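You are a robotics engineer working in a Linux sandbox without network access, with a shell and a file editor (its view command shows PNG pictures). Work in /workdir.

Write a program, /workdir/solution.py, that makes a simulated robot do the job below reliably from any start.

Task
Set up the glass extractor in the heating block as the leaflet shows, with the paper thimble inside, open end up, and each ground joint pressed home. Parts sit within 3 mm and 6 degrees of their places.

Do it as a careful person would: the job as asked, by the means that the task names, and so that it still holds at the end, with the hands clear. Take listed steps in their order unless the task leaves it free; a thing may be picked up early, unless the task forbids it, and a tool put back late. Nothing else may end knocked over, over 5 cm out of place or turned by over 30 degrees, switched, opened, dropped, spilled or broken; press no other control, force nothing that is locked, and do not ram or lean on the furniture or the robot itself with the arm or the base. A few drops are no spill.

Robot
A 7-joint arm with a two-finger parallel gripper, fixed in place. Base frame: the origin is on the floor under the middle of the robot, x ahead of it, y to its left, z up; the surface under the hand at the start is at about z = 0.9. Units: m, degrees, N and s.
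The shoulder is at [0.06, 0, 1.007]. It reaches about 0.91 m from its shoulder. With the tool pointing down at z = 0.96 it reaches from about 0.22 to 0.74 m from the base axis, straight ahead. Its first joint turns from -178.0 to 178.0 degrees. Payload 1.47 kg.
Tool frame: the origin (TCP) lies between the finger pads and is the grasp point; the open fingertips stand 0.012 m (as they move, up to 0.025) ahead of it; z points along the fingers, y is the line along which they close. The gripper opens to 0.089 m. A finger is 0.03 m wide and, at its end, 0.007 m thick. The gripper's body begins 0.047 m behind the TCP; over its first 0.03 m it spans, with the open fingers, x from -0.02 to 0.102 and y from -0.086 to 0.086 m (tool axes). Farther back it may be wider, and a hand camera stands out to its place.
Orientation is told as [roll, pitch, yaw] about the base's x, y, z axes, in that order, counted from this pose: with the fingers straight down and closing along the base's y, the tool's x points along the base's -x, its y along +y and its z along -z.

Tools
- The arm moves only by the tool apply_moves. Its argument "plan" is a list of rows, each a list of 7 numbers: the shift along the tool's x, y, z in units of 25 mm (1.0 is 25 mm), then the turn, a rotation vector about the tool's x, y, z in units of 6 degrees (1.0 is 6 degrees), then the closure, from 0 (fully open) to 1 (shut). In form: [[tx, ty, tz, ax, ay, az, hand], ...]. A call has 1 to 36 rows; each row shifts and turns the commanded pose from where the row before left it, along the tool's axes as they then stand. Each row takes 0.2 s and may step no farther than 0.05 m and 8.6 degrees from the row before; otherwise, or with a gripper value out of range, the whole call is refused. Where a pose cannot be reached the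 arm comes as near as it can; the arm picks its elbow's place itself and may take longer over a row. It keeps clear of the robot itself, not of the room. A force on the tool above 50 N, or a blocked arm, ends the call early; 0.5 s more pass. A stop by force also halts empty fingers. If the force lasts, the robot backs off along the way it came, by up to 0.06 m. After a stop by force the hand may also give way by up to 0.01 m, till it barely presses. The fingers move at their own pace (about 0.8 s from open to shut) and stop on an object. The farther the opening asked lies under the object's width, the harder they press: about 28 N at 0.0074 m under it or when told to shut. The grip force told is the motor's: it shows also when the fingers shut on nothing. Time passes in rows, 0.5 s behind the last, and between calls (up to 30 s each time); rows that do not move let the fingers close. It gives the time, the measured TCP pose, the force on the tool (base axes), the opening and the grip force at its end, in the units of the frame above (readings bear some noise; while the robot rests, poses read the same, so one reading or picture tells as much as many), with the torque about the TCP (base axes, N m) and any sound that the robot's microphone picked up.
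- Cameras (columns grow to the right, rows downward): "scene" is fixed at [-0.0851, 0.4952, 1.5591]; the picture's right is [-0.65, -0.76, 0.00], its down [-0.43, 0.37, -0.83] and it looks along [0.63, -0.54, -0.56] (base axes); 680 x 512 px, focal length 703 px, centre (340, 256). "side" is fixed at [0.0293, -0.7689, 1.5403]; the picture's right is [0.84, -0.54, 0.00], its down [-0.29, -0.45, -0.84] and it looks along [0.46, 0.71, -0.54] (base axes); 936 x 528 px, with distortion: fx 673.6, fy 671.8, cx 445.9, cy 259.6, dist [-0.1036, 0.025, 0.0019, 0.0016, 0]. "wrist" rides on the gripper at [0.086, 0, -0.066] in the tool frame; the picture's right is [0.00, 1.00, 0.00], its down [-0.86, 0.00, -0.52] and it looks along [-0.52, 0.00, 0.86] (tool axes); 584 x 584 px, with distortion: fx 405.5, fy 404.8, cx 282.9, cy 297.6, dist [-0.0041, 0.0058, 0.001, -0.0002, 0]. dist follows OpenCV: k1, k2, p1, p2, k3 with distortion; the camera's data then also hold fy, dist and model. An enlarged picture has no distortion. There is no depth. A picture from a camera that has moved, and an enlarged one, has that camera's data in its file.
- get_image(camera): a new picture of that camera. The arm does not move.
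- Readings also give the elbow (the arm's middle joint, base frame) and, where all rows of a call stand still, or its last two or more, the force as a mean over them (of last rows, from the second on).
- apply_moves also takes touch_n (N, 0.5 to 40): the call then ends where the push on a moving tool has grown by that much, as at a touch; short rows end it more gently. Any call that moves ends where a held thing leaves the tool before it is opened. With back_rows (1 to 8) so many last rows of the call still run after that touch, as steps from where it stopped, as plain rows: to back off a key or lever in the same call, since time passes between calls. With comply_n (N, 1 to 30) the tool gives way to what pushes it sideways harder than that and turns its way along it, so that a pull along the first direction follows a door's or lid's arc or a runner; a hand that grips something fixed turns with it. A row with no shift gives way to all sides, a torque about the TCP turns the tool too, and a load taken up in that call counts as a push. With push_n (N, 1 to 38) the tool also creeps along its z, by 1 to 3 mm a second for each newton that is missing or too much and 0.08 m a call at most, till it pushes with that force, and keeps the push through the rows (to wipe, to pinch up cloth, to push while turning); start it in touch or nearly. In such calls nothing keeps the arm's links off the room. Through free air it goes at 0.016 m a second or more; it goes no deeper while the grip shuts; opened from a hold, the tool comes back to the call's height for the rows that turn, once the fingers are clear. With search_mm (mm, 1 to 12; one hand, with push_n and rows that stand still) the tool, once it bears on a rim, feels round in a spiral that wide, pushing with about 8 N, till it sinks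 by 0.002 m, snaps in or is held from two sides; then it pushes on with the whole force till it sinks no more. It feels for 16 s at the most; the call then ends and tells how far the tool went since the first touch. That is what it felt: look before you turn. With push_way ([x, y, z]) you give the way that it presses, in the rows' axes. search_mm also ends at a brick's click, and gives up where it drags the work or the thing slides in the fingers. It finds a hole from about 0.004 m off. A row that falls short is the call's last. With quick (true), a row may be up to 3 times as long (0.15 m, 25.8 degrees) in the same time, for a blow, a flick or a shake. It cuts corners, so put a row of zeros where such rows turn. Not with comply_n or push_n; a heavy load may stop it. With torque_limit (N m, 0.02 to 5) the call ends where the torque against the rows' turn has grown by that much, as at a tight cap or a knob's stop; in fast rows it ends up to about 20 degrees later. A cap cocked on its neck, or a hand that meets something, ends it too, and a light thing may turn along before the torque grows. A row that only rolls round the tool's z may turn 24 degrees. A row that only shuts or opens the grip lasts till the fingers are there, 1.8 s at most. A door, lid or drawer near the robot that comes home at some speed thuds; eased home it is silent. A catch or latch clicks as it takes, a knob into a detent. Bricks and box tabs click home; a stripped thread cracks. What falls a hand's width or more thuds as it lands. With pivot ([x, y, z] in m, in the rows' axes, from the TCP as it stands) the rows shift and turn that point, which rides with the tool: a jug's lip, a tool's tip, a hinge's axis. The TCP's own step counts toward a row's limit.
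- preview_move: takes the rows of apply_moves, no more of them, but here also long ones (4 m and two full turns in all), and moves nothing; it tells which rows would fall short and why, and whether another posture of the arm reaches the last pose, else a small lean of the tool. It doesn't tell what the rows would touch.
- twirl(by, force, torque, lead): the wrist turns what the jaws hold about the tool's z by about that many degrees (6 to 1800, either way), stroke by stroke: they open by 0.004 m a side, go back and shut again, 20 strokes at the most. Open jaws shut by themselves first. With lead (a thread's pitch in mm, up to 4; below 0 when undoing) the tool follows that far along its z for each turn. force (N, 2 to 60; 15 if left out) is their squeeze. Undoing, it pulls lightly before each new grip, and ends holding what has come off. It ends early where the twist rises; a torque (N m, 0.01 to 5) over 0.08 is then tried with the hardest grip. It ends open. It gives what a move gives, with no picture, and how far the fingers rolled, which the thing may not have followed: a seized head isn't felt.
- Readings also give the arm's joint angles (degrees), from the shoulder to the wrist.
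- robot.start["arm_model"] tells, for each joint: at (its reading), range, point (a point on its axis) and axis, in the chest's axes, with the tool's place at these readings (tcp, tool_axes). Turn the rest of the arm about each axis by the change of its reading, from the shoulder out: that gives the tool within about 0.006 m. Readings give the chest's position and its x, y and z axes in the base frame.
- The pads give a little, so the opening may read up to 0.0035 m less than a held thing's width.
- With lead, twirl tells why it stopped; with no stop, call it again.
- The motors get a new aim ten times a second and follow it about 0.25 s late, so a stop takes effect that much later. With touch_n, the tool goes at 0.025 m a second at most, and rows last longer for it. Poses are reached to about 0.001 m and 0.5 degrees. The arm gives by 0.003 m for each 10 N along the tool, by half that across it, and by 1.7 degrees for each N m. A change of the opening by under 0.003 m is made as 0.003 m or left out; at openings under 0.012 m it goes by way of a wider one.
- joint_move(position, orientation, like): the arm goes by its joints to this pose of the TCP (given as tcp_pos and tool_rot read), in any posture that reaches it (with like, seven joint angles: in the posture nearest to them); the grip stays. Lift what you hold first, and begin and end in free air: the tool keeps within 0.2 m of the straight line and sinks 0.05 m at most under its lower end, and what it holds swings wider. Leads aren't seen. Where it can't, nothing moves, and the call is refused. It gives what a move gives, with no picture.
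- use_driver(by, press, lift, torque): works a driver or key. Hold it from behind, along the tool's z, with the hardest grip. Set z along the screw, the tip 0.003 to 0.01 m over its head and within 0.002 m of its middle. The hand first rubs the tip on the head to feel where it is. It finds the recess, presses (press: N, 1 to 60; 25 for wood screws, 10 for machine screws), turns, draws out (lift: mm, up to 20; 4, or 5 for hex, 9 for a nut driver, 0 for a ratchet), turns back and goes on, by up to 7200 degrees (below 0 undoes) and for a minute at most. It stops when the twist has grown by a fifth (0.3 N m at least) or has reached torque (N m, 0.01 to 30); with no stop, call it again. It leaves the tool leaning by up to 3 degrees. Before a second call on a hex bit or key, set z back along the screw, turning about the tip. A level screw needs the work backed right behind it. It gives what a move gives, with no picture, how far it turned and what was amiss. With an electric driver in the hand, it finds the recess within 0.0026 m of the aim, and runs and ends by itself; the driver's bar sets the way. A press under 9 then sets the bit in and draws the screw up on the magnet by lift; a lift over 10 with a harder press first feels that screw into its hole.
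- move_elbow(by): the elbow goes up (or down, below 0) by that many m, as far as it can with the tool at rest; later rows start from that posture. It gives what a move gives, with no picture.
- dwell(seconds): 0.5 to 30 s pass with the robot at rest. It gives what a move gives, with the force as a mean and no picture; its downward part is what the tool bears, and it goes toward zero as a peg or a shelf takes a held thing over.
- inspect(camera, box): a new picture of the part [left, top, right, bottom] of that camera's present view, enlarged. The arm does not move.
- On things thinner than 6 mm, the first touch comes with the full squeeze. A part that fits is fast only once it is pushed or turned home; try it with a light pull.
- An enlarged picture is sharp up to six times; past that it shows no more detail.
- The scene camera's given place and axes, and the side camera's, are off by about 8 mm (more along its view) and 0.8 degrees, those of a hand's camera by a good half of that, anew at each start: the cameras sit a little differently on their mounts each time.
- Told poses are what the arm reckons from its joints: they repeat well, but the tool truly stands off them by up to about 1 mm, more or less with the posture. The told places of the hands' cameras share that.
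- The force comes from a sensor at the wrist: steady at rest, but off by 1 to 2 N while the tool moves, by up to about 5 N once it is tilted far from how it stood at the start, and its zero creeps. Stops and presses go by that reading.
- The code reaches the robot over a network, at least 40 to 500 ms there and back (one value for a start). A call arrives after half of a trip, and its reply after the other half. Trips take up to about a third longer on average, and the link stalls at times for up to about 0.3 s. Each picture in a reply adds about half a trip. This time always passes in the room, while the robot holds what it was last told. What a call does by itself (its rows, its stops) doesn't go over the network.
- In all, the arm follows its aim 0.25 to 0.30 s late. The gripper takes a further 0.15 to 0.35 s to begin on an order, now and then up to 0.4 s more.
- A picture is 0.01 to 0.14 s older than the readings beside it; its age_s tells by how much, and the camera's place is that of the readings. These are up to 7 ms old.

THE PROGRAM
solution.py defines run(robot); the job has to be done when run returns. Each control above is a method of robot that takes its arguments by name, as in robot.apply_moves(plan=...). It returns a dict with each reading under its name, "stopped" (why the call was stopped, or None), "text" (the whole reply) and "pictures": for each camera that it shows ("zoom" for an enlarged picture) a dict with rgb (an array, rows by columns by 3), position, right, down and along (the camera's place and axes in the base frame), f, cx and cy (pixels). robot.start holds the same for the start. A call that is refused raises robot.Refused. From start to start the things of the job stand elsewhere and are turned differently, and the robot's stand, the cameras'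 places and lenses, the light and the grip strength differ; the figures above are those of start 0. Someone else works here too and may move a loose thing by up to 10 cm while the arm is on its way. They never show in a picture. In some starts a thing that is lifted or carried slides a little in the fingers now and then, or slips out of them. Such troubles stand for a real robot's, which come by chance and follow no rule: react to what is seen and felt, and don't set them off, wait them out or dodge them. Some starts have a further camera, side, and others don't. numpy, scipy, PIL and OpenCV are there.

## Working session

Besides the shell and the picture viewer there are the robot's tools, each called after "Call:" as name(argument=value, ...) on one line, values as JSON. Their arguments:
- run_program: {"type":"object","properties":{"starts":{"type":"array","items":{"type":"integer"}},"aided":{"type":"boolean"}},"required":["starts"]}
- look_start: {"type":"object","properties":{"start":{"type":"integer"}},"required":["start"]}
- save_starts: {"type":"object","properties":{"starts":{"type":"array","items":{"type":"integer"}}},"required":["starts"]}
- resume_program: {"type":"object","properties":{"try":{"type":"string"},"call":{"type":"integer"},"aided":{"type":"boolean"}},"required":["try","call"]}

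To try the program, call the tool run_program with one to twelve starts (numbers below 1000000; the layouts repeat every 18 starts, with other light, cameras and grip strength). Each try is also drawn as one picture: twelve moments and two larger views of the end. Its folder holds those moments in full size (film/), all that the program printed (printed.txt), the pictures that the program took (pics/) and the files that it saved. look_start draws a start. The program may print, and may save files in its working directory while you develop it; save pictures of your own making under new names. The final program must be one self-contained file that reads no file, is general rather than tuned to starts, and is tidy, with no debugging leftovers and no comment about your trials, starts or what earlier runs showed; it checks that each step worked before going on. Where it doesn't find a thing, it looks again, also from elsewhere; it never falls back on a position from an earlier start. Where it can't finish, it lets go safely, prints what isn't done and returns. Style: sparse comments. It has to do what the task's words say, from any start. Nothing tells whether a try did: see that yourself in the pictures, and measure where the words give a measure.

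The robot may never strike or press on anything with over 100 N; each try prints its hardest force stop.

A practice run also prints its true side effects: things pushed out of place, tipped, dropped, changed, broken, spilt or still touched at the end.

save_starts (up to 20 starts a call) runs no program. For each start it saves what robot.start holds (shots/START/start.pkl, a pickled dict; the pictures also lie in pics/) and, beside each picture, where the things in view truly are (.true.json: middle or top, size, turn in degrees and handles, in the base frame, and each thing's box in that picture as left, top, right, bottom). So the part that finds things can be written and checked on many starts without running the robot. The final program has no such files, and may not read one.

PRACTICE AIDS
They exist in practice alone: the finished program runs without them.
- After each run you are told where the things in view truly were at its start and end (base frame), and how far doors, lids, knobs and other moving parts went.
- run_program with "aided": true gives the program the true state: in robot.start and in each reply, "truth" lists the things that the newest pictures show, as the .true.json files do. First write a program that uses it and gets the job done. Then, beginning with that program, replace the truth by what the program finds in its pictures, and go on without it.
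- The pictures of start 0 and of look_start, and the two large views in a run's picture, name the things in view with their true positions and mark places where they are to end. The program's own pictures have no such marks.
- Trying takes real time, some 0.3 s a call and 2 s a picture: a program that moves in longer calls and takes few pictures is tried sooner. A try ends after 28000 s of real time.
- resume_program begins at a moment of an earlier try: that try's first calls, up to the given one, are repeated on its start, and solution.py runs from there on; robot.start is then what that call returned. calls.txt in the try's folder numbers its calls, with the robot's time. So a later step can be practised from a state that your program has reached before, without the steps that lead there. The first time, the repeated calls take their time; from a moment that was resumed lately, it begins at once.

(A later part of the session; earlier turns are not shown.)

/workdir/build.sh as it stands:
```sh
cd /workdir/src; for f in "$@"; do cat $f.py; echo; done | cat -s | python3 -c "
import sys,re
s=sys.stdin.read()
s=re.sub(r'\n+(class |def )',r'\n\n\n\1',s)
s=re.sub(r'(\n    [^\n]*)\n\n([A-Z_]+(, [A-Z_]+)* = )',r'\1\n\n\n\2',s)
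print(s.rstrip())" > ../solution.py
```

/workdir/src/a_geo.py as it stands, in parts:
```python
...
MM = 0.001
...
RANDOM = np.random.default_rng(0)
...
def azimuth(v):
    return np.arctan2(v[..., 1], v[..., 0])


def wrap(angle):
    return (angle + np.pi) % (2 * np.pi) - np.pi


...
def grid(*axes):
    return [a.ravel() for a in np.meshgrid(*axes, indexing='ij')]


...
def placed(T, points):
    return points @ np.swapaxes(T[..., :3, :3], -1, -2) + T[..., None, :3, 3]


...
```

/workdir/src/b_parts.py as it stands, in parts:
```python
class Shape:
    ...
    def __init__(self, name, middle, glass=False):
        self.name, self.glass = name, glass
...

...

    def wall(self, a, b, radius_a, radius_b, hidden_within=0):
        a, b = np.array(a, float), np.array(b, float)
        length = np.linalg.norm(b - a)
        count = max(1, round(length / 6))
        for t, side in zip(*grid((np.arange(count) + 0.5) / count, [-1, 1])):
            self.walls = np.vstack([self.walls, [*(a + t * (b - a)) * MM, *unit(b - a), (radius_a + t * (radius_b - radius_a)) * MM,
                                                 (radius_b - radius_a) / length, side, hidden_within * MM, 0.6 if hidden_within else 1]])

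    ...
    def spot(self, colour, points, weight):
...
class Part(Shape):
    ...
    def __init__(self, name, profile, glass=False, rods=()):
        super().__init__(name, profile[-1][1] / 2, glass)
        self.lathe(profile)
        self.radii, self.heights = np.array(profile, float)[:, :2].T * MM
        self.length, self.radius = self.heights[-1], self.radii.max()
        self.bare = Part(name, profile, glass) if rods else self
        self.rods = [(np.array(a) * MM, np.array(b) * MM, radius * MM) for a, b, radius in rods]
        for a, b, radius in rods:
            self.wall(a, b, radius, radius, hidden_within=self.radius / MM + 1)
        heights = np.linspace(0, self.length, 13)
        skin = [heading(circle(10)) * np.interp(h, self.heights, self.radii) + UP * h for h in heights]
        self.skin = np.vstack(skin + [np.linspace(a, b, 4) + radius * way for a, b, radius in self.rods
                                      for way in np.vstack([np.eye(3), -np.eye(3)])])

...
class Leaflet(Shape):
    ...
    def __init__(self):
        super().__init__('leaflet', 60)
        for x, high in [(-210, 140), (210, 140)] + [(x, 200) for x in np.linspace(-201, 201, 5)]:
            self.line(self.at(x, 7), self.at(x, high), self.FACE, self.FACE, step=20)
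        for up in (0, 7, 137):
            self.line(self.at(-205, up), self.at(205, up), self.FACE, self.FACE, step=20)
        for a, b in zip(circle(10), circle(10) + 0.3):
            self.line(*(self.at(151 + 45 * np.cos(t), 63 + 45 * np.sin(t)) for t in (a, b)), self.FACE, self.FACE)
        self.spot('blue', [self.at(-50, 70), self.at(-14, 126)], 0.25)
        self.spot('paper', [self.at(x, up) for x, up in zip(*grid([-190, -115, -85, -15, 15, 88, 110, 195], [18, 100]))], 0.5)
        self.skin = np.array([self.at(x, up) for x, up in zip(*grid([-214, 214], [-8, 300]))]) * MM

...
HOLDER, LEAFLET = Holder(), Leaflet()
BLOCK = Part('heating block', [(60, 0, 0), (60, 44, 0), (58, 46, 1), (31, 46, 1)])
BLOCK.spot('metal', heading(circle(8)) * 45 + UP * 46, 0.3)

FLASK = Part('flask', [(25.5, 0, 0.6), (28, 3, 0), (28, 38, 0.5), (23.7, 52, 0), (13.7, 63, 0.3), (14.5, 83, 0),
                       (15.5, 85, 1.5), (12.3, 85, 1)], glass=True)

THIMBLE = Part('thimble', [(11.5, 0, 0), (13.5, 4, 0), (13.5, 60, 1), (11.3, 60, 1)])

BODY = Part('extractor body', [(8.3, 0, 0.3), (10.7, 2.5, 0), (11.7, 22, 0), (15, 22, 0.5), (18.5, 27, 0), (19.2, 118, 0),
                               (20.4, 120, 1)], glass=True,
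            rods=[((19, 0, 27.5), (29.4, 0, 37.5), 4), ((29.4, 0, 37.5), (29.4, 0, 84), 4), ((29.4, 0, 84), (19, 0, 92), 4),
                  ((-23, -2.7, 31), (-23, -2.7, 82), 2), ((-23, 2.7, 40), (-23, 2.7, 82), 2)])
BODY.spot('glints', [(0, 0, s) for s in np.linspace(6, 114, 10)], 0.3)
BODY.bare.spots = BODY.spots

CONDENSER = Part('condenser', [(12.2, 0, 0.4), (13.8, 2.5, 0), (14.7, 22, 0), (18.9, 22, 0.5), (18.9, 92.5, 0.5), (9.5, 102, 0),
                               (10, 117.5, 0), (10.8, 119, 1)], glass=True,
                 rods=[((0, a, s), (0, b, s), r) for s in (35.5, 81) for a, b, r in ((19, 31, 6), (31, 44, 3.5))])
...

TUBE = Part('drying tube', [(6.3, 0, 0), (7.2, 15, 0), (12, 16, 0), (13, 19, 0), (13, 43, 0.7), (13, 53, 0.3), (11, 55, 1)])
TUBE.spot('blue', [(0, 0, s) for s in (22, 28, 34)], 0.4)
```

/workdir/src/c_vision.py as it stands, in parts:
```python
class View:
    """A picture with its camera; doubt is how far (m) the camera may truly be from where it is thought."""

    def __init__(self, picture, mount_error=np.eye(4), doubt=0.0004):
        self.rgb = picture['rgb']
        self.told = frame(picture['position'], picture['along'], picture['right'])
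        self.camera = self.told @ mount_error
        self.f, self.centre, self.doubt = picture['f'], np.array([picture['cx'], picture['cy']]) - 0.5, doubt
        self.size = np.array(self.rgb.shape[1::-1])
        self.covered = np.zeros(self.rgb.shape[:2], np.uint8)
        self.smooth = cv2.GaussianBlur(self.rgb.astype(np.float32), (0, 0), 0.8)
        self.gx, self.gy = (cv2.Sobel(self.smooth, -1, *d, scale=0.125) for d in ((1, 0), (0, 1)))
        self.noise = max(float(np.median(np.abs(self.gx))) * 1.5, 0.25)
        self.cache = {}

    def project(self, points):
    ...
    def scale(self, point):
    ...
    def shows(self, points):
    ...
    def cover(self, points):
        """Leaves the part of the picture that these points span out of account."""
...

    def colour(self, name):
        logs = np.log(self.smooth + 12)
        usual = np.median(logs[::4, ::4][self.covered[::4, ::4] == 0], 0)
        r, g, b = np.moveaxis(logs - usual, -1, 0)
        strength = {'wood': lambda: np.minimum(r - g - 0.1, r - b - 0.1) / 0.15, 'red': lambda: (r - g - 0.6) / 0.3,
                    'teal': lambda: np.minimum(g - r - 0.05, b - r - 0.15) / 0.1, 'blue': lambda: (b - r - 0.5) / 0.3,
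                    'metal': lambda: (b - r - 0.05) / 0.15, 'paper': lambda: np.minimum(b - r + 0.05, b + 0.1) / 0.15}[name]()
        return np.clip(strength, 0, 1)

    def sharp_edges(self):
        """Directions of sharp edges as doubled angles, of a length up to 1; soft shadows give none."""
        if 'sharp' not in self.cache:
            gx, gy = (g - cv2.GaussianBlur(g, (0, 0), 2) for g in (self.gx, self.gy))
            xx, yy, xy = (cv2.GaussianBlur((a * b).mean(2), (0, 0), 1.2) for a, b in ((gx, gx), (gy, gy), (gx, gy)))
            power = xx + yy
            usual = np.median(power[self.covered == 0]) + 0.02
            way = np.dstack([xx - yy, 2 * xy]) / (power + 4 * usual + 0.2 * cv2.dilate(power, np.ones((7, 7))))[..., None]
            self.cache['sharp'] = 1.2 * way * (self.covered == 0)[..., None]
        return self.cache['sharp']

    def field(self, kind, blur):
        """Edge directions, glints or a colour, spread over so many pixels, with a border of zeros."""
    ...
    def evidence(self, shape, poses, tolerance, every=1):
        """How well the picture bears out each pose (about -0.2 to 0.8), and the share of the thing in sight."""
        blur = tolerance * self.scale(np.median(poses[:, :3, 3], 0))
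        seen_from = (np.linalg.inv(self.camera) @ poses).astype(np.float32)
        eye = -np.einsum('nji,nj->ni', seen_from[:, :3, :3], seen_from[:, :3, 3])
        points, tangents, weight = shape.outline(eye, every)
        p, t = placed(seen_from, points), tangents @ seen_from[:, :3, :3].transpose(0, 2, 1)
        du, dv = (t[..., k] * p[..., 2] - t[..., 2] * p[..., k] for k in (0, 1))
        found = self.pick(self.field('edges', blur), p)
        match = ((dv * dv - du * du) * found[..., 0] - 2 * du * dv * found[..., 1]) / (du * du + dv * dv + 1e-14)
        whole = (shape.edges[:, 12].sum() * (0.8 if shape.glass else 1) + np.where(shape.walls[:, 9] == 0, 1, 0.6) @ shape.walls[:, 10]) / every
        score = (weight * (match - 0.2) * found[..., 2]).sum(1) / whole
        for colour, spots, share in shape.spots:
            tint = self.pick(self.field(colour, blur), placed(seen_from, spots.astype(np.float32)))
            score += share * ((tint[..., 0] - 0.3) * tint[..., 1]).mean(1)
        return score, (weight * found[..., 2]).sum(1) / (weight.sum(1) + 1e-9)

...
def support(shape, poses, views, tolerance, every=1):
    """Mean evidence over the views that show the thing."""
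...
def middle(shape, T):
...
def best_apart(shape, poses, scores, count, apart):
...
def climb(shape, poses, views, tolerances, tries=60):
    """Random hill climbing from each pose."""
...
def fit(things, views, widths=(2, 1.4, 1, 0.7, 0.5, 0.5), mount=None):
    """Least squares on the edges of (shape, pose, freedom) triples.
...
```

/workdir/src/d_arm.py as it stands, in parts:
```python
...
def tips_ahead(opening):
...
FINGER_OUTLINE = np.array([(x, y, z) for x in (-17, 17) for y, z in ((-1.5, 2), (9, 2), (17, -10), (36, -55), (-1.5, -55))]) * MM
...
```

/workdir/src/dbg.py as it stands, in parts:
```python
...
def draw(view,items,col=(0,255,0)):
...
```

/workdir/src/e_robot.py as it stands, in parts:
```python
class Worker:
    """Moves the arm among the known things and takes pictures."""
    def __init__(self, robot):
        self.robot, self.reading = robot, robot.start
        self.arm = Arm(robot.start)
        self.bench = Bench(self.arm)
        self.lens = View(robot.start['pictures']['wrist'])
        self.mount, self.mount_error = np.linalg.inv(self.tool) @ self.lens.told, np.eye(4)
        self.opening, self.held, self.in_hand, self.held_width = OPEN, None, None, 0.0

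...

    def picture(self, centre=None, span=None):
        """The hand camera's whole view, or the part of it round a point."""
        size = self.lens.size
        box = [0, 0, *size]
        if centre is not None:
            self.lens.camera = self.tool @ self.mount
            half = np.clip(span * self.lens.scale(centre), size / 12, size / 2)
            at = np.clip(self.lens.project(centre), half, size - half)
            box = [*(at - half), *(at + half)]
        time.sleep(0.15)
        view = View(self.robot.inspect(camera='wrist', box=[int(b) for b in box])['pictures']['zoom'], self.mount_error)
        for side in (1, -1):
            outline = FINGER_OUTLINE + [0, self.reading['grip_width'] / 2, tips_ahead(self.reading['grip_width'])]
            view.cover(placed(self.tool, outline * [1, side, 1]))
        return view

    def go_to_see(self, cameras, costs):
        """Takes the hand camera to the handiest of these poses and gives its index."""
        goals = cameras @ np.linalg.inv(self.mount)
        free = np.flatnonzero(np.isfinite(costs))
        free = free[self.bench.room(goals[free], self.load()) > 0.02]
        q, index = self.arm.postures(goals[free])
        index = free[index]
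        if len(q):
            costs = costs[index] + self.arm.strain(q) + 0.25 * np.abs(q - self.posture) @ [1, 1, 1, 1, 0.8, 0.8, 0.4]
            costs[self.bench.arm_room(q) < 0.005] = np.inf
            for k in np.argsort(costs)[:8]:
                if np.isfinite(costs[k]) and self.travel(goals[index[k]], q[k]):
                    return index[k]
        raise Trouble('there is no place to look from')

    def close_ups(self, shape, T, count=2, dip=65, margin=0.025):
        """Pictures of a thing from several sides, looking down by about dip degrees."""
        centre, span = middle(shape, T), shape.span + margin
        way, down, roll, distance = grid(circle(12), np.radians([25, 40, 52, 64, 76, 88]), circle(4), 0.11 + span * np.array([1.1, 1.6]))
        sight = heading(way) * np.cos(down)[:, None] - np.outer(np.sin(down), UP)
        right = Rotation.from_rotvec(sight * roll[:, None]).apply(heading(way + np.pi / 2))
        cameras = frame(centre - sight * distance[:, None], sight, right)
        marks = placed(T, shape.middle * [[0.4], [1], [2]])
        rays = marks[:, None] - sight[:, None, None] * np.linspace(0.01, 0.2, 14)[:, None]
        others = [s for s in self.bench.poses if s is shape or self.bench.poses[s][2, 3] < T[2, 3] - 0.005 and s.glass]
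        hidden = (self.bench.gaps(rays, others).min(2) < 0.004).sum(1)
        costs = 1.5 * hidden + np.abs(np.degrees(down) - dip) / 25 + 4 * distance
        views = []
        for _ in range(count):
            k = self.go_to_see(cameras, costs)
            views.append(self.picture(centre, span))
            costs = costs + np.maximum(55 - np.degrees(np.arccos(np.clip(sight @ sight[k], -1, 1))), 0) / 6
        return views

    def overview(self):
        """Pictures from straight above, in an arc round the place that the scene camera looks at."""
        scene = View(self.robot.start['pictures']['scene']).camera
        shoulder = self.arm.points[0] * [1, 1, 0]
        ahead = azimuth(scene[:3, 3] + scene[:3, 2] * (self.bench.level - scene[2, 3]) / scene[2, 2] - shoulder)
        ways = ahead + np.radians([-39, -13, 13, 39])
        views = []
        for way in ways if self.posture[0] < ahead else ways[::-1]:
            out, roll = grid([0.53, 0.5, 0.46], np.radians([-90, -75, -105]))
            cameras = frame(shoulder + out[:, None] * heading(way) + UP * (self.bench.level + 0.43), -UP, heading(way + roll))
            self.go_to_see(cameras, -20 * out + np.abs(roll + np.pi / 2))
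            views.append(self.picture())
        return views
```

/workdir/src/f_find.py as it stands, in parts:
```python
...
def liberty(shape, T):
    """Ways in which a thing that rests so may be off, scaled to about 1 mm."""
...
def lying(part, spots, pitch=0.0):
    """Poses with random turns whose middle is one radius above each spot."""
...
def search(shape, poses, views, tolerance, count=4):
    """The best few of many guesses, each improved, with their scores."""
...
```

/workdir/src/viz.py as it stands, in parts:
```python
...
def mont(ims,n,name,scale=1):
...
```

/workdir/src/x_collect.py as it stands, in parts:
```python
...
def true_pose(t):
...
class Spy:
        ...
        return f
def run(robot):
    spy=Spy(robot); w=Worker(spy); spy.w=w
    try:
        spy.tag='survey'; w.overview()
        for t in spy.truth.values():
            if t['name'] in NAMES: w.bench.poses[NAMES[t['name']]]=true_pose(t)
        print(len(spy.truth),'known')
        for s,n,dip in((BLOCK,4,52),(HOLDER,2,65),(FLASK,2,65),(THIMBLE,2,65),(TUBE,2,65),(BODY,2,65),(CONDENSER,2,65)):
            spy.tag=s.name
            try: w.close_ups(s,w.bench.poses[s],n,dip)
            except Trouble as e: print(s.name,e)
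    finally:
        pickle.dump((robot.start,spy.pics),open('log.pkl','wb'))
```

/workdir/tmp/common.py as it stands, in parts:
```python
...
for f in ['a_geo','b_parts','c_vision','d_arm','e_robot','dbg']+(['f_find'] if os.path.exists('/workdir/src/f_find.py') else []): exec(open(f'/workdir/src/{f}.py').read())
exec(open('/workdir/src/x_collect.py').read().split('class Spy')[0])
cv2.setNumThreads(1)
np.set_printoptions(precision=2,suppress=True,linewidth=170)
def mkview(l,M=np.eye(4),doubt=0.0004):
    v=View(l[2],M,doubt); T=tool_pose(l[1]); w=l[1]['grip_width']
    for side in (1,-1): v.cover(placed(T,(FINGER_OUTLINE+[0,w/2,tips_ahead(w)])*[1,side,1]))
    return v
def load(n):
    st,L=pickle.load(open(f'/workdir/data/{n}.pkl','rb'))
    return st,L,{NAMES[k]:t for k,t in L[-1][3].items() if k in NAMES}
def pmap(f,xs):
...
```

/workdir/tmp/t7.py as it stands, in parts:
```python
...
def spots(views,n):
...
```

```bash
cd /workdir; cat > tmp/t9.py <<'E'
exec(open('tmp/common.py').read())
co=pickle.load(open('data/coarse.pkl','rb')); cal=pickle.load(open('data/cal.pkl','rb'))
ims=[]
for n,s in [(n,BODY) for n in (0,1,3,5,7,9,12,13,17)]+[(9,CONDENSER),(14,CONDENSER),(2,CONDENSER)]:
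    st,L,tr=load(n); vs=[mkview(l,cal[n][0]) for l in L[:4]]
    for c,T in ((np.array(tr[s]['centre']),None),(middle(s,co[n][s.name]),co[n][s.name])):
        v=min(vs,key=lambda v:np.abs(v.project(c)-[292,230]).max())
        u=np.clip(v.project(c),80,504).astype(int); sl=np.s_[u[1]-80:u[1]+80,u[0]-80:u[0]+80]
        im=v.rgb if T is None else draw(v,[(s,T)])
        f=v.field('edges',1)[1:-1,1:-1]; hsv=np.dstack([np.arctan2(f[...,1],f[...,0])*90/np.pi%180,255+0*f[...,0],np.clip(np.hypot(f[...,0],f[...,1])*255,0,255)]).astype('u1')
        ims+=[cv2.resize(a[sl],None,fx=1.4,fy=1.4,interpolation=cv2.INTER_CUBIC) for a in ([im,cv2.cvtColor(hsv,cv2.COLOR_HSV2RGB)] if T is None else [im])]
mont(ims,9,'tmp/a.png')
E
python3 tmp/t9.py
```

```text
(no output)
```

View /workdir/tmp/a.png

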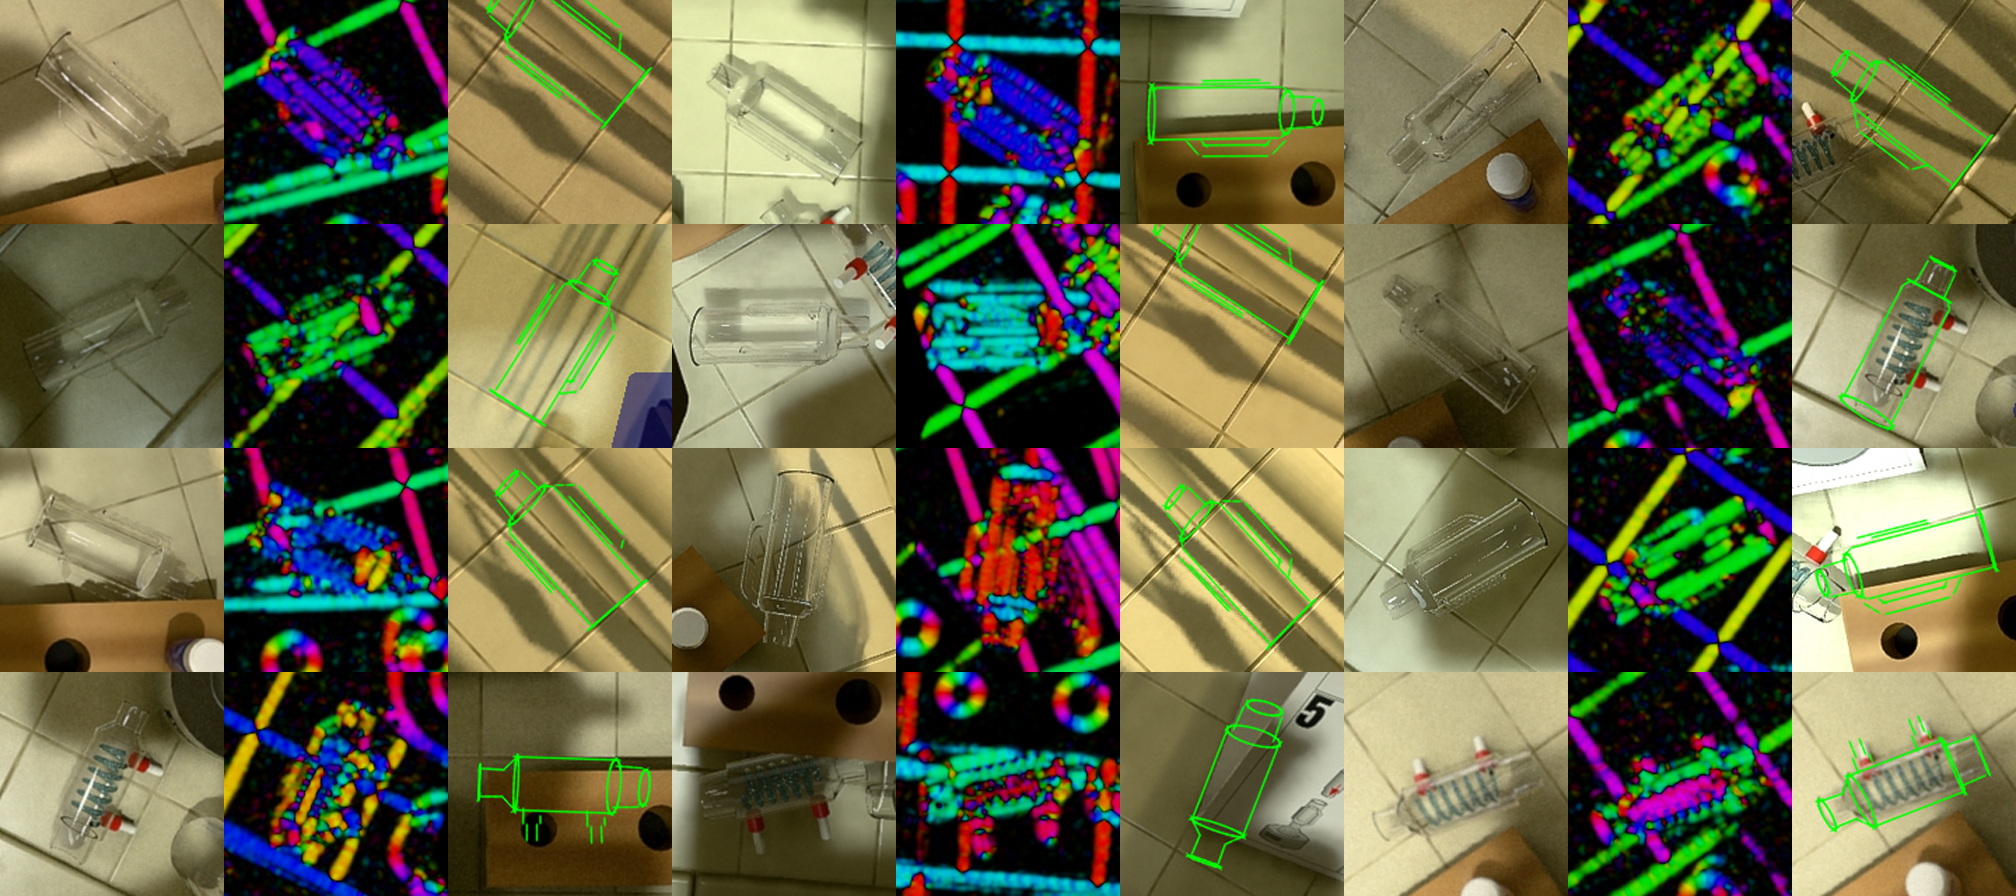

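```bash
cd /workdir; cat > tmp/t10.py <<'E'
exec(open('tmp/common.py').read())
cal=pickle.load(open('data/cal.pkl','rb'))
def one(n):
    st,L,tr=load(n); txt='%2d'%n; res={}; ims=[]
    for s in (BODY,CONDENSER):
        t=time.time(); vs=[mkview(l,cal[n][0]) for l in L if l[0]==s.name]
        sp=np.array(tr[s]['centre'])+RANDOM.normal(size=(6000,3))*0.012; sp[:,2]=0.9
        T,S=search(s,lying(s,sp),vs,3*MM,3)
        out=[fit([(s,t_,liberty(s,t_)*3)],vs,(1.4,1,0.7,0.5,0.5)) for t_ in T]
        out.sort(key=lambda o:-o[1][0]); T=out[0][0][0]; res[s.name]=T
        c=placed(T,np.array([[0.004,0,0.06]] if s is BODY else [[0,0.0125,0.0595]]))[0]
        txt+=' | %s %s e%s dyaw%4.0f dtilt%5.1f up %4.0f %.0fs'%(s.name[:4],np.array([o[1][0] for o in out]),((c-tr[s]['centre'])*1000).round(1),np.degrees(wrap(azimuth(T[:3,0])-np.radians(tr[s]['yaw']))),np.degrees(np.arccos(T[2,2]))-tr[s]['tilt'],np.degrees(np.arcsin(T[2,0 if s is BODY else 1])),time.time()-t)
        ims+=[draw(v,[(s,T)]) for v in vs]
    print(txt,flush=True)
    return res,ims
r=pmap(one,range(18))
pickle.dump([a for a,b in r],open('data/fine.pkl','wb')); pickle.dump([b for a,b in r],open('tmp/ims.pkl','wb'))
E
time python3 tmp/t10.py | sort -s -n -k1,1
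```

```text
 0 | extr [0.54 0.44 0.41] e[0.5 0.8 0.5] dyaw  -0 dtilt  0.9 up  -17 1s | cond [0.84 0.64 0.41] e[ 0.4  0.8 -0.4] dyaw   0 dtilt  0.3 up  -23 2s
 1 | extr [0.47 0.44 0.43] e[-1.1  0.7 -0.9] dyaw   1 dtilt  0.9 up  -28 1s | cond [0.79 0.5  0.39] e[-0.6  1.3 -0.1] dyaw   0 dtilt -0.1 up  -17 2s
 2 | extr [0.47 0.43 0.42] e[0.6 0.5 0.1] dyaw   1 dtilt  0.6 up  -30 1s | cond [0.58 0.41 0.35] e[ 0.3  0.9 -2.2] dyaw   1 dtilt  0.3 up  -33 2s
 3 | extr [0.34 0.32 0.29] e[-0.6 -0.3 -1.2] dyaw   0 dtilt  0.2 up  -35 2s | cond [0.54 0.39 0.36] e[-0.7  1.7 -4.1] dyaw  -0 dtilt -0.1 up  -35 1s
 4 | extr [0.44 0.4  0.4 ] e[-0.  -0.7 -0.9] dyaw   0 dtilt  0.6 up  -34 1s | cond [0.89 0.67 0.49] e[-0.1 -0.1 -1. ] dyaw   0 dtilt -0.1 up  -17 2s
 5 | extr [0.44 0.4  0.38] e[ 0.7 -0.6 -1. ] dyaw   0 dtilt  0.8 up  -35 1s | cond [0.73 0.57 0.41] e[ 0.7 -0.2 -0.2] dyaw  -1 dtilt -0.2 up  -18 1s
 6 | extr [0.47 0.46 0.43] e[ 0.2 -0.4 -0.6] dyaw   1 dtilt  0.9 up  -15 1s | cond [0.73 0.57 0.41] e[0.4 0.  0.4] dyaw  10 dtilt -0.2 up   16 2s
 7 | extr [0.45 0.41 0.36] e[ 0.4  0.2 -0.7] dyaw   1 dtilt  0.3 up  -32 1s | cond [0.62 0.56 0.52] e[ 0.4 -2.4  1. ] dyaw  -0 dtilt  0.2 up   74 2s
 8 | extr [0.57 0.49 0.48] e[ 0.1  0.1 -1.5] dyaw   0 dtilt  0.9 up  -35 1s | cond [0.91 0.76 0.52] e[-0.   0.3 -0.5] dyaw   1 dtilt  0.1 up  -17 1s
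 9 | extr [0.35 0.34 0.33] e[-1.8  2.5 -2.7] dyaw-176 dtilt  0.5 up  -80 1s | cond [0.74 0.59 0.57] e[ 0.4 -1.1  0.4] dyaw  -1 dtilt -0.3 up  -15 2s
10 | extr [0.35 0.35 0.32] e[-6.3  1.4  1.3] dyaw-180 dtilt -0.2 up  -12 2s | cond [0.95 0.71 0.54] e[ 1.4  0.4 -0.1] dyaw  36 dtilt  0.4 up   -1 2s
11 | extr [0.43 0.4  0.38] e[ 0.8  0.3 -1.5] dyaw  -0 dtilt  0.3 up  -41 2s | cond [0.58 0.44 0.44] e[1.3 0.2 0.3] dyaw  -0 dtilt -0.1 up  -16 2s
12 | extr [0.49 0.4  0.38] e[2.  0.1 0.6] dyaw   1 dtilt  0.6 up  -34 1s | cond [0.83 0.56 0.42] e[2.2 0.8 1.4] dyaw  -1 dtilt -0.3 up  -11 1s
13 | extr [0.47 0.43 0.41] e[-0.1 -0.2  0.3] dyaw  -0 dtilt  0.3 up  -15 1s | cond [0.89 0.68 0.51] e[-0.1 -0.9  2.5] dyaw -55 dtilt -0.7 up   -1 1s
14 | extr [0.41 0.41 0.39] e[ 0.4 -0.5  0.3] dyaw   1 dtilt  1.0 up   -4 1s | cond [0.74 0.66 0.39] e[ 0.1 -0.5 -2. ] dyaw  36 dtilt -1.0 up    1 1s
15 | extr [0.5  0.47 0.46] e[-0.9 -1.3 -1.2] dyaw   0 dtilt  0.8 up  -30 1s | cond [0.79 0.66 0.41] e[-0.5 -0.8 -0.4] dyaw   2 dtilt -0.2 up    4 1s
16 | extr [0.4  0.4  0.37] e[ 1.3  0.5 -0.9] dyaw   1 dtilt  0.9 up  -33 1s | cond [0.88 0.67 0.47] e[ 1.3 -0.2  0.1] dyaw   1 dtilt  0.5 up  -18 1s
17 | extr [0.45 0.4  0.37] e[-1.2  0.1 -1. ] dyaw  -0 dtilt  1.1 up  -33 1s | cond [0.59 0.58 0.37] e[0.3 0.7 2. ] dyaw  -9 dtilt -0.5 up   -3 1s
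real	0m27.573s
user	0m48.277s
sys	0m1.018s
```

```bash
cd /workdir; python3 - <<'E'
import sys; sys.path.insert(0,'src')
from viz import *; import pickle
I=pickle.load(open('tmp/ims.pkl','rb'))
mont(I[9][:2]+I[10][:2]+I[3][:2]+I[14][:2]+I[3][2:]+I[17][2:],4,'tmp/a.png',0.85)
E
```

```text
(no output)
```

View /workdir/tmp/a.png

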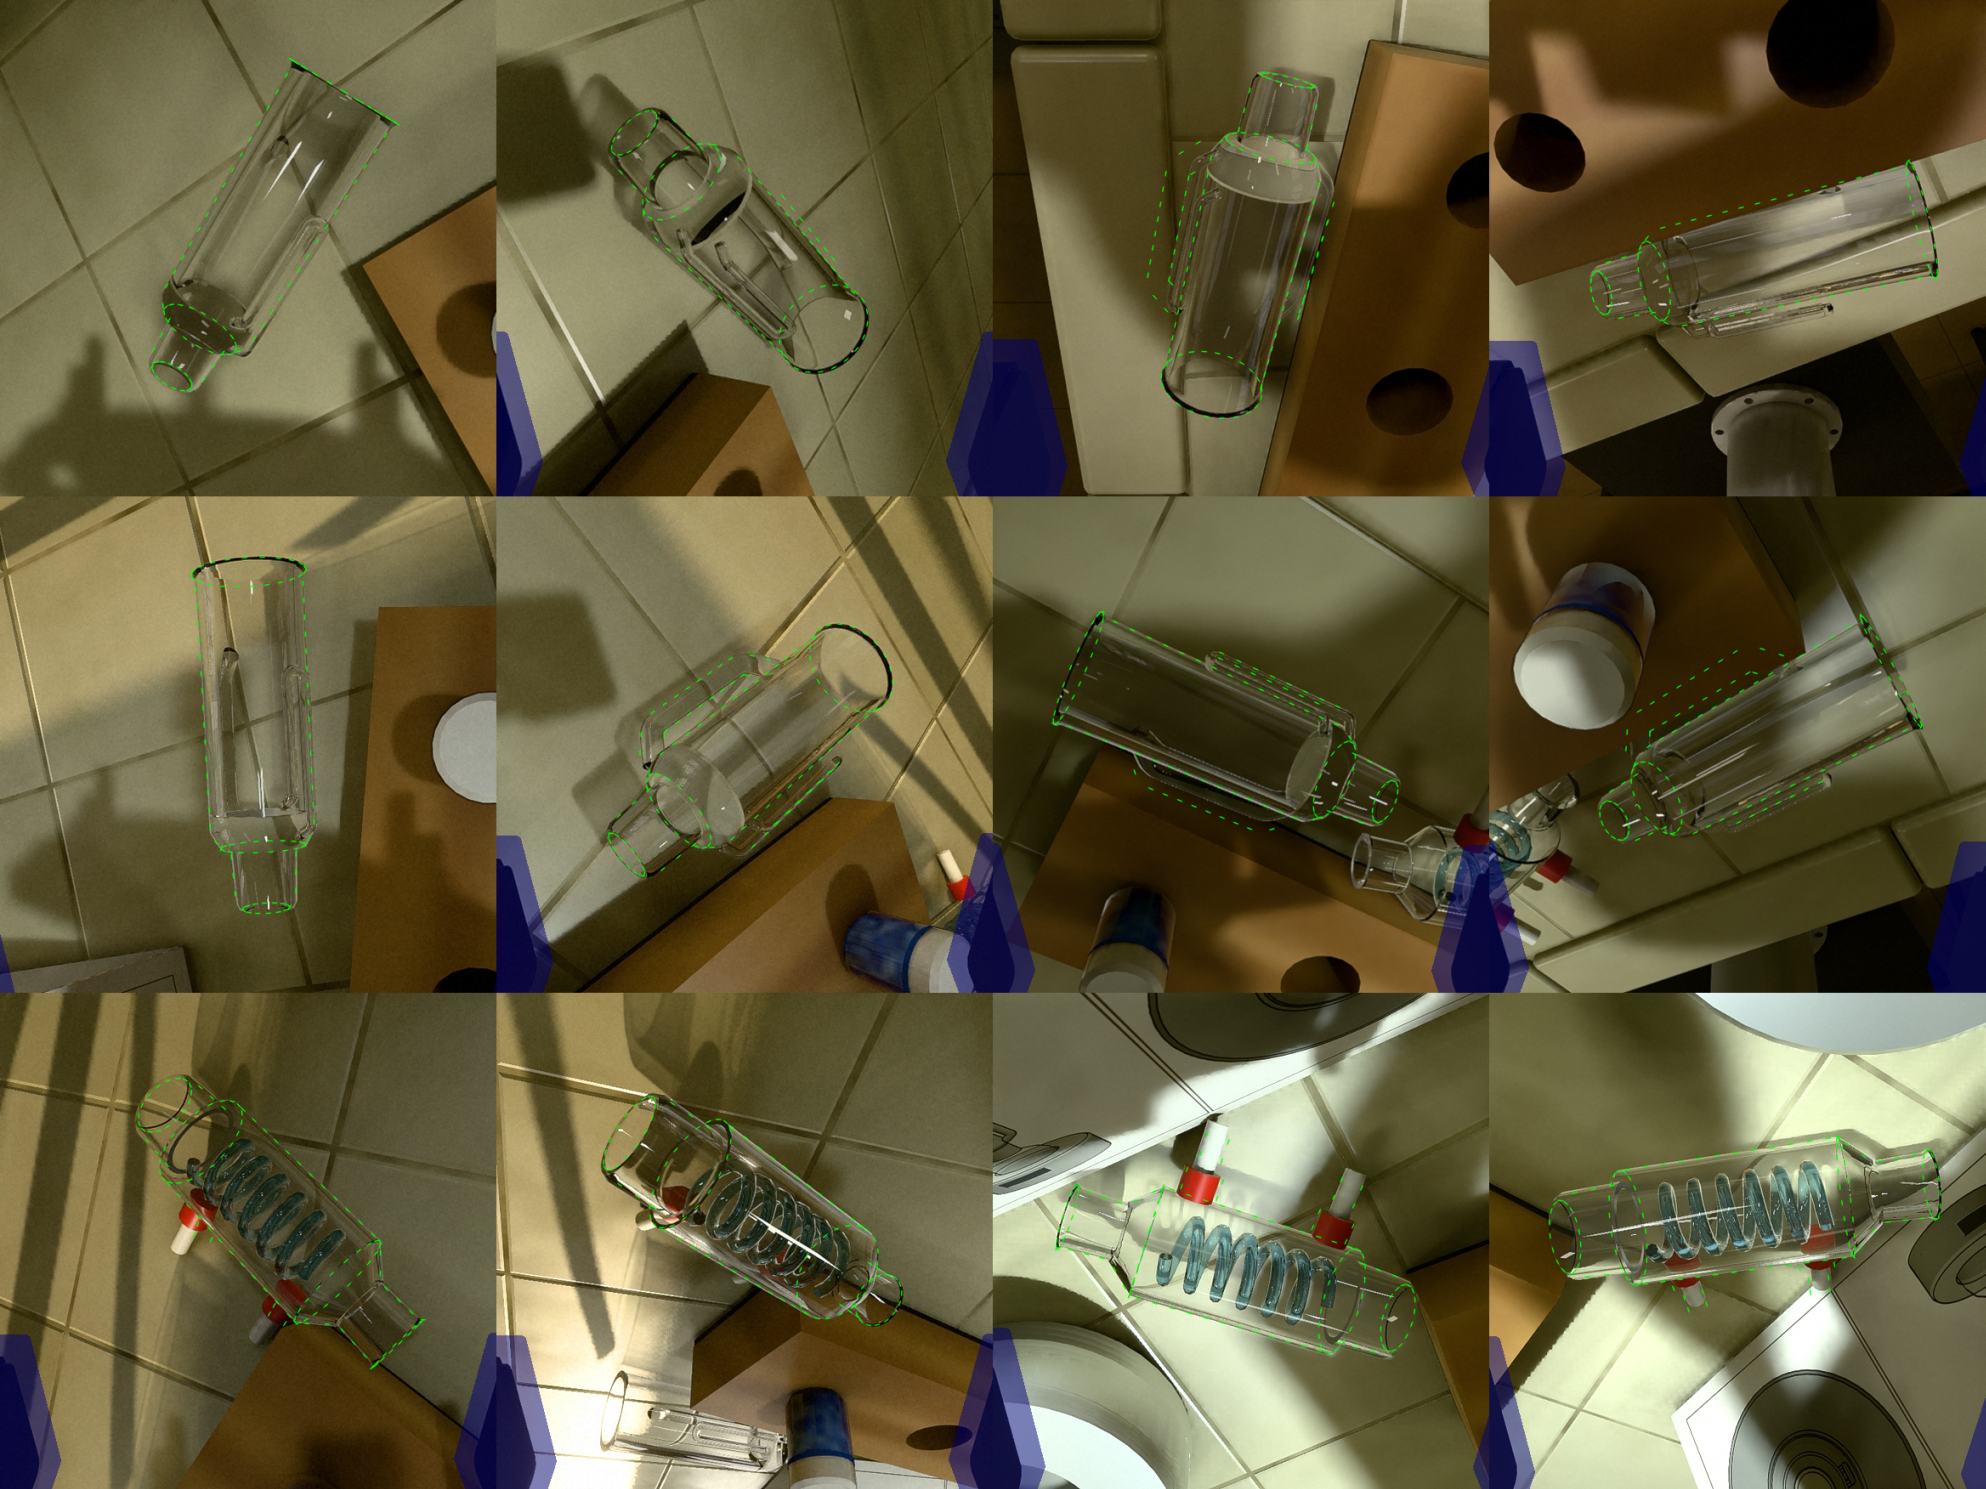

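```bash
cd /workdir
cat > tmp/t11.py <<'E'
exec(open('tmp/common.py').read())
cal=pickle.load(open('data/cal.pkl','rb')); fine=pickle.load(open('data/fine.pkl','rb'))
for n in range(18):
    st,L,tr=load(n); vs=[mkview(l,cal[n][0]) for l in L[:4]]; P={**cal[n][1],**fine[n]}; P['leaflet']=true_pose(tr[LEAFLET])
    txt='%2d'%n
    for s,pts,name in ((CONDENSER,[(0,0,h) for h in range(35,80,2)],'teal'),(CONDENSER,[(0,26,35.5),(0,26,81)],'red'),(TUBE,[(0,0,25),(0,0,32)],'blue'),(TUBE,[(0,0,55)],'cap'),(THIMBLE,[(0,0,56)],'green'),(HOLDER,[(45,25,36),(-45,-25,36),(-108,0,36)],'wood')):
        X=placed(P[s.name],np.array(pts)*MM); out=[]
        for v in vs:
            if v.shows(X).all():
                im=cv2.GaussianBlur(v.smooth,(0,0),1); lg=np.log(im+3); lg-=np.median(lg[v.covered==0],0); u=v.project(X).round().astype(int); c=lg[u[:,1],u[:,0]].mean(0)
                out.append((c[0]-c[1],c[2]-c[1],c[1]))
        txt+=' %s'%name+(str(np.mean(out,0).round(2)) if out else '-')
    print(txt)
E
python3 tmp/t11.py
```

```text
 0 teal[-0.16  0.06 -0.6 ] red[ 1.27 -0.59 -1.69] blue[-0.04  0.23  0.16] cap[-0.04  0.24  0.18] green[-0.23 -0.87 -1.01] wood[ 0.27 -0.78 -0.48]
 1 teal[-0.17  0.1  -0.2 ] red[ 1.4  -0.71 -1.44] blue[-0.04  0.27 -0.21] cap[-0.04  0.27  0.24] green[-0.24 -1.09 -1.33] wood[ 0.28 -0.9  -0.47]
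 2 teal[-0.14  0.13 -0.11] red[ 0.25  0.15 -0.34] blue[-0.05  0.23  0.27] cap[-0.06  0.25  0.35] green[-0.18 -0.65 -0.83] wood[ 0.25 -0.56 -0.35]
 3 teal[-0.17  0.11 -0.32] red[ 0.42 -0.09 -0.5 ] blue[-0.04  0.31  0.12] cap[-0.07  0.41  0.45] green[-0.27 -0.84 -1.02] wood[ 0.24 -0.56 -0.14]
 4 teal[-0.11  0.07 -0.21] red[ 1.24 -0.25 -1.22] blue[-0.02  0.21 -0.02] cap[-0.06  0.25  0.57] green[-0.2  -1.05 -1.34] wood[ 0.27 -0.58 -0.38]
 5 teal[-0.23  0.18 -0.32] red[ 1.09 -0.38 -1.08] blue[ 0.03  0.13 -0.18] cap[-0.    0.19  0.03] green[-0.3  -0.94 -1.01] wood[ 0.31 -0.97 -0.61]
 6 teal[-0.2   0.28 -0.47] red[ 1.52 -0.46 -1.61] blue[-0.03  0.35  0.08] cap[-0.03  0.35  0.06] green[-0.21 -0.66 -0.73] wood[ 0.32 -1.2  -0.79]
 7 teal[-0.2   0.24 -0.16] red[ 1.42 -0.95 -1.61] blue[ 0.02  0.13 -0.21] cap[0.   0.13 0.12] green[-0.25 -0.61 -1.06] wood[ 0.29 -0.82 -0.65]
 8 teal[-0.16  0.12 -0.24] red[ 0.94 -0.06 -1.15] blue[-0.01  0.22 -0.13] cap[-0.11  0.26  0.3 ] green[-0.13 -0.65 -0.83] wood[ 0.33 -0.84 -0.74]
 9 teal[-0.13  0.09 -0.2 ] red[ 1.3  -0.48 -1.36] blue[-0.    0.22 -0.  ] cap[-0.02  0.23  0.22] green[-0.26 -0.93 -0.8 ] wood[ 0.27 -0.66 -0.29]
10 teal[-0.24  0.14 -0.39] red[ 0.74  0.09 -0.67] blue[-0.07  0.26  0.45] cap[-0.07  0.26  0.46] green[-0.2  -0.79 -0.95] wood[ 0.21 -0.59 -0.31]
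11 teal[-0.14  0.02 -0.43] red[ 1.19 -0.46 -1.23] blue[-0.03  0.3   0.04] cap[-0.05  0.3   0.41] green[-0.23 -0.85 -0.83] wood[ 0.28 -0.9  -0.44]
12 teal[-0.14  0.17 -0.25] red[ 1.1  -0.19 -1.09] blue[-0.04  0.22  0.04] cap[-0.04  0.23  0.08] green[-0.23 -1.03 -1.03] wood[ 0.26 -0.78 -0.53]
13 teal[-0.15  0.03 -0.83] red[ 1.04 -0.38 -1.65] blue[-0.01  0.18 -0.27] cap[-0.04  0.23  0.23] green[-0.31 -0.53 -1.02] wood[ 0.2  -0.32 -0.4 ]
14 teal[-0.22 -0.05 -0.89] red[ 1.37 -0.47 -1.96] blue[-0.06  0.27  0.61] cap[-0.06  0.27  0.6 ] green[-0.24 -0.79 -1.04] wood-
15 teal[-0.1   0.12  0.03] red[ 1.14 -0.28 -0.95] blue[-0.04  0.3   0.59] cap[-0.03  0.3   0.61] green[-0.23 -1.24 -1.16] wood[ 0.3  -1.01 -0.23]
16 teal[-0.17  0.11 -0.21] red[ 1.21 -0.31 -1.34] blue[-0.04  0.24  0.33] cap[-0.04  0.25  0.38] green[-0.19 -0.68 -0.79] wood[ 0.24 -0.56 -0.22]
17 teal[-0.14  0.08 -0.35] red[ 1.17 -0.44 -1.27] blue[-0.04  0.22  0.43] cap[-0.01  0.27  0.46] green[-0.2  -1.13 -1.23] wood[ 0.29 -0.85 -0.63]
```

```bash
cd /workdir; python3 - <<'E'
s=open('src/c_vision.py').read()
a=s.index('    def colour('); b=s.index('    def sharp_edges(')
s=s[:a]+'''    def colour(self, name):
        r, g, b = np.moveaxis(np.log(self.smooth + 3) - self.table_colour, -1, 0)
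        red, blue = r - g, b - g
        tests = {'wood': (red - 0.1, -blue - 0.15, 0.7 - red), 'red': ((red - 0.45) / 2,), 'blue': ((blue - red - 0.5) / 3,),
                 'teal': ((-red - 0.06) * 1.5, blue + 0.25, 0.2 - g), 'green': (-red - 0.06, (-blue - 0.3) / 2), 'white': (blue - 0.05,)}
        return np.clip(np.min(tests[name], 0) / 0.1, 0, 1)

'''+s[b:]
s=s.replace("def __init__(self, picture, mount_error=np.eye(4), doubt=0.0004):","def __init__(self, picture, mount_error=np.eye(4), table_colour=None, doubt=0.0004):")
s=s.replace("""        self.cache = {}
""","""        self.table_colour = np.median(np.log(self.smooth + 3), (0, 1)) if table_colour is None else table_colour
        self.cache = {}
""",1)
s=s.replace("np.where(shape.walls[:, 9] == 0, 1, 0.6) @ shape.walls[:, 10]) / every","np.where(shape.walls[:, 9] == 0, 1, 0.6) @ np.maximum(shape.walls[:, 10], 0)) / every")
s=s.replace("""        score = (weight * (match - 0.2) * found[..., 2]).sum(1) / whole
""","""        score = (weight * (match - 0.2) * found[..., 2]).sum(1) / whole
        weight = np.maximum(weight, 0)
""")
open('src/c_vision.py','w').write(s)
s=open('src/b_parts.py').read()
s=s.replace("def wall(self, a, b, radius_a, radius_b, hidden_within=0):","def wall(self, a, b, radius_a, radius_b, weight=1.0, hidden_within=0):")
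s=s.replace("0.6 if hidden_within else 1]])","weight]])").replace("self.wall(a, b, radius, radius, hidden_within=","self.wall(a, b, radius, radius, 0.6, hidden_within=")
s=s.replace("BLOCK.spot('metal'","BLOCK.spot('white'").replace("self.spot('paper'","self.spot('white'")
s=s.replace("""(11.3, 60, 1)])
""","""(11.3, 60, 1)])
THIMBLE.spot('green', [(0, 0, 55)], 0.25)
""")
s=s.replace("TUBE.spot('blue', [(0, 0, s) for s in (22, 28, 34)], 0.4)","TUBE.spot('blue', [(0, 0, s) for s in (22, 28, 34)], 0.2)\nTUBE.spot('white', [(0, 0, 55)], 0.2)")
s=s.replace("BODY.bare.spots = BODY.spots\n","""BODY.bare.spots = BODY.spots
for a, b in ((-30, 12), (128, 164)):
    BODY.bare.wall((0, 0, a), (0, 0, b), 19, 19, -1.0)
""")
s=s.replace("[(6.3, 0, 0), (7.2, 15, 0),","[(6.3, 0, 0), (7.2, 15, 0),")
open('src/b_parts.py','w').write(s)
s=open('tmp/common.py').read()
s=s.replace("v=View(l[2],M,doubt)","v=View(l[2],M,TC[0],doubt)").replace("    return st,L,{","    TC[0]=np.median([View(l[2]).table_colour for l in L[:4]],0)\n    return st,L,{").replace("def mkview","TC=[None]\ndef mkview")
open('tmp/common.py','w').write(s)
E
cat > tmp/t12.py <<'E'
exec(open('tmp/t7.py').read().split('def one')[0])
cal=pickle.load(open('data/cal.pkl','rb')); fine=pickle.load(open('data/fine.pkl','rb'))
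def one(n):
    st,L,tr=load(n); vs=[mkview(l,cal[n][0]) for l in L[:4]]; P={**cal[n][1],**fine[n]}; P['leaflet']=true_pose(tr[LEAFLET])
    for s in (LEAFLET,BLOCK,HOLDER,FLASK,THIMBLE,TUBE,CONDENSER):
        for v in vs: v.cover(placed(P[s.name],s.skin))
    s=BODY; bare=s.bare; T=P[s.name]; tol=3*MM
    poses=lying(s,spots(vs,5e5)); c=middle(s,T)
    def good(p): return (np.linalg.norm(middle(s,p)-c,axis=1)<0.015)&(np.abs(p[:,:3,2]@T[:3,2])>0.97)
    def rank(p,sc):
        g=good(p); 
        return ('%4d %.2f/%.2f'%((sc[~g]>sc[g].max()).sum(),sc[g].max(),sc[~g].max() if (~g).any() else 0)) if g.any() else 'lost'
    sc=support(bare,poses,vs,tol,3); txt='%2d '%n+rank(poses,sc)
    poses,sc=best_apart(bare,poses,sc,120,2*tol); txt+=' | '+rank(poses,sc)
    poses,sc=climb(bare,poses,vs,tol*np.array([0.9,0.6]),30); txt+=' | '+rank(poses,sc)
    poses,sc=climb(bare,poses,vs,tol*np.array([0.5,0.35]),30); txt+=' | '+rank(poses,sc)
    txt+=' true %.2f'%support(bare,T[None],vs,0.001)[0]
    print(txt,flush=True)
    g=good(poses); return {s.name:poses[~g][sc[~g].argmax()]}
pickle.dump(pmap(one,range(18)),open('data/coarse.pkl','wb'))
E
time python3 tmp/t12.py | sort -s -n -k1,1
```

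```text
 0    1 0.38/0.40 |    1 0.38/0.40 |    1 0.45/0.45 |    1 0.46/0.47 true 0.45
 1    0 0.44/0.41 |    0 0.44/0.41 |    0 0.55/0.43 |    0 0.59/0.50 true 0.57
 2    3 0.36/0.39 |    3 0.36/0.39 |    0 0.37/0.36 |    0 0.39/0.38 true 0.37
 3   52 0.28/0.35 |   37 0.28/0.35 |    0 0.38/0.37 |    1 0.41/0.43 true 0.40
 4   41 0.28/0.41 |   27 0.28/0.41 |   34 0.29/0.41 |   25 0.32/0.46 true 0.38
 5  146 0.25/0.37 |  104 0.25/0.37 |   96 0.26/0.38 |   84 0.28/0.40 true 0.27
 6   35 0.31/0.40 |   24 0.31/0.40 |    0 0.38/0.38 |    0 0.43/0.40 true 0.34
 7    0 0.43/0.42 |    0 0.43/0.42 |    0 0.52/0.42 |    0 0.54/0.45 true 0.52
 8   10 0.34/0.46 |    9 0.34/0.46 |    3 0.42/0.43 |    0 0.45/0.44 true 0.45
 9    6 0.31/0.36 |    6 0.31/0.36 |    0 0.38/0.37 |    0 0.41/0.40 true 0.41
10   54 0.48/0.67 |   30 0.48/0.67 |   43 0.53/0.77 |   53 0.55/0.78 true 0.53
11    0 0.48/0.41 |    0 0.48/0.41 |    0 0.60/0.47 |    0 0.62/0.49 true 0.58
12    1 0.38/0.43 |    1 0.38/0.43 |    0 0.50/0.43 |    0 0.52/0.45 true 0.51
13    5 0.37/0.39 |    4 0.37/0.39 |    1 0.45/0.46 |    0 0.48/0.48 true 0.47
14    0 0.38/0.36 |    0 0.38/0.36 |    0 0.45/0.42 |    0 0.49/0.45 true 0.44
15   22 0.32/0.38 |   16 0.32/0.38 |    1 0.40/0.41 |    2 0.42/0.42 true 0.40
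16    0 0.43/0.39 |    0 0.43/0.39 |    0 0.52/0.42 |    0 0.54/0.42 true 0.52
17    0 0.50/0.41 |    0 0.50/0.41 |    1 0.51/0.52 |    3 0.52/0.58 true 0.48
real	0m49.085s
user	1m35.786s
sys	0m1.321s
```

```bash
cd /workdir; python3 - <<'E'
s=open('src/e_robot.py').read()
a=s.index('    def picture('); b=s.index('    def go_to_see')
s=s[:a]+'''    def picture(self, at, half):
        """The square of the hand camera's view round a pixel, enlarged."""
        half = np.clip(half, self.lens.size / 12, self.lens.size / 2)
        at = np.clip(at, half, self.lens.size - half)
        time.sleep(0.15)
        zoom = self.robot.inspect(camera='wrist', box=[int(b) for b in (*(at - half), *(at + half))])['pictures']['zoom']
        view = View(zoom, self.mount_error, self.table_colour)
        outline = FINGER_OUTLINE + [0, self.reading['grip_width'] / 2, tips_ahead(self.reading['grip_width'])]
        for side in (1, -1):
            view.cover(placed(self.tool, outline * [1, side, 1]))
        return view

    def picture_of(self, centre, span):
        self.lens.camera = self.tool @ self.mount @ self.mount_error
        return self.picture(self.lens.project(centre), span * self.lens.scale(centre))

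    def tiles(self):
        return [self.picture(self.lens.size * at, self.lens.size / 4) for at in np.transpose(grid([0.25, 0.75], [0.25, 0.75]))]

'''+s[b:]
s=s.replace("views.append(self.picture(centre, span))","views.append(self.picture_of(centre, span))").replace("views.append(self.picture())","views += self.tiles()")
s=s.replace("        self.opening, self.held,","        self.table_colour = None\n        self.opening, self.held,")
s=s.replace("np.radians([-39, -13, 13, 39])","np.radians([-38, -15, 8, 31])" if 0 else "np.radians([-36, -12, 12, 36])")
open('src/e_robot.py','w').write(s)
s=open('src/x_collect.py').read()
open('src/x_survey.py','w').write(s[:s.index('def run')]+'''def run(robot):
    spy=Spy(robot); w=Worker(spy); spy.w=w; spy.tag='survey'; t=time.time(); w.overview()
    pickle.dump((robot.start,spy.pics),open('log.pkl','wb'))
''')
E
bash build.sh a_geo b_parts c_vision d_arm e_robot x_survey
```

```text
(no output)
```

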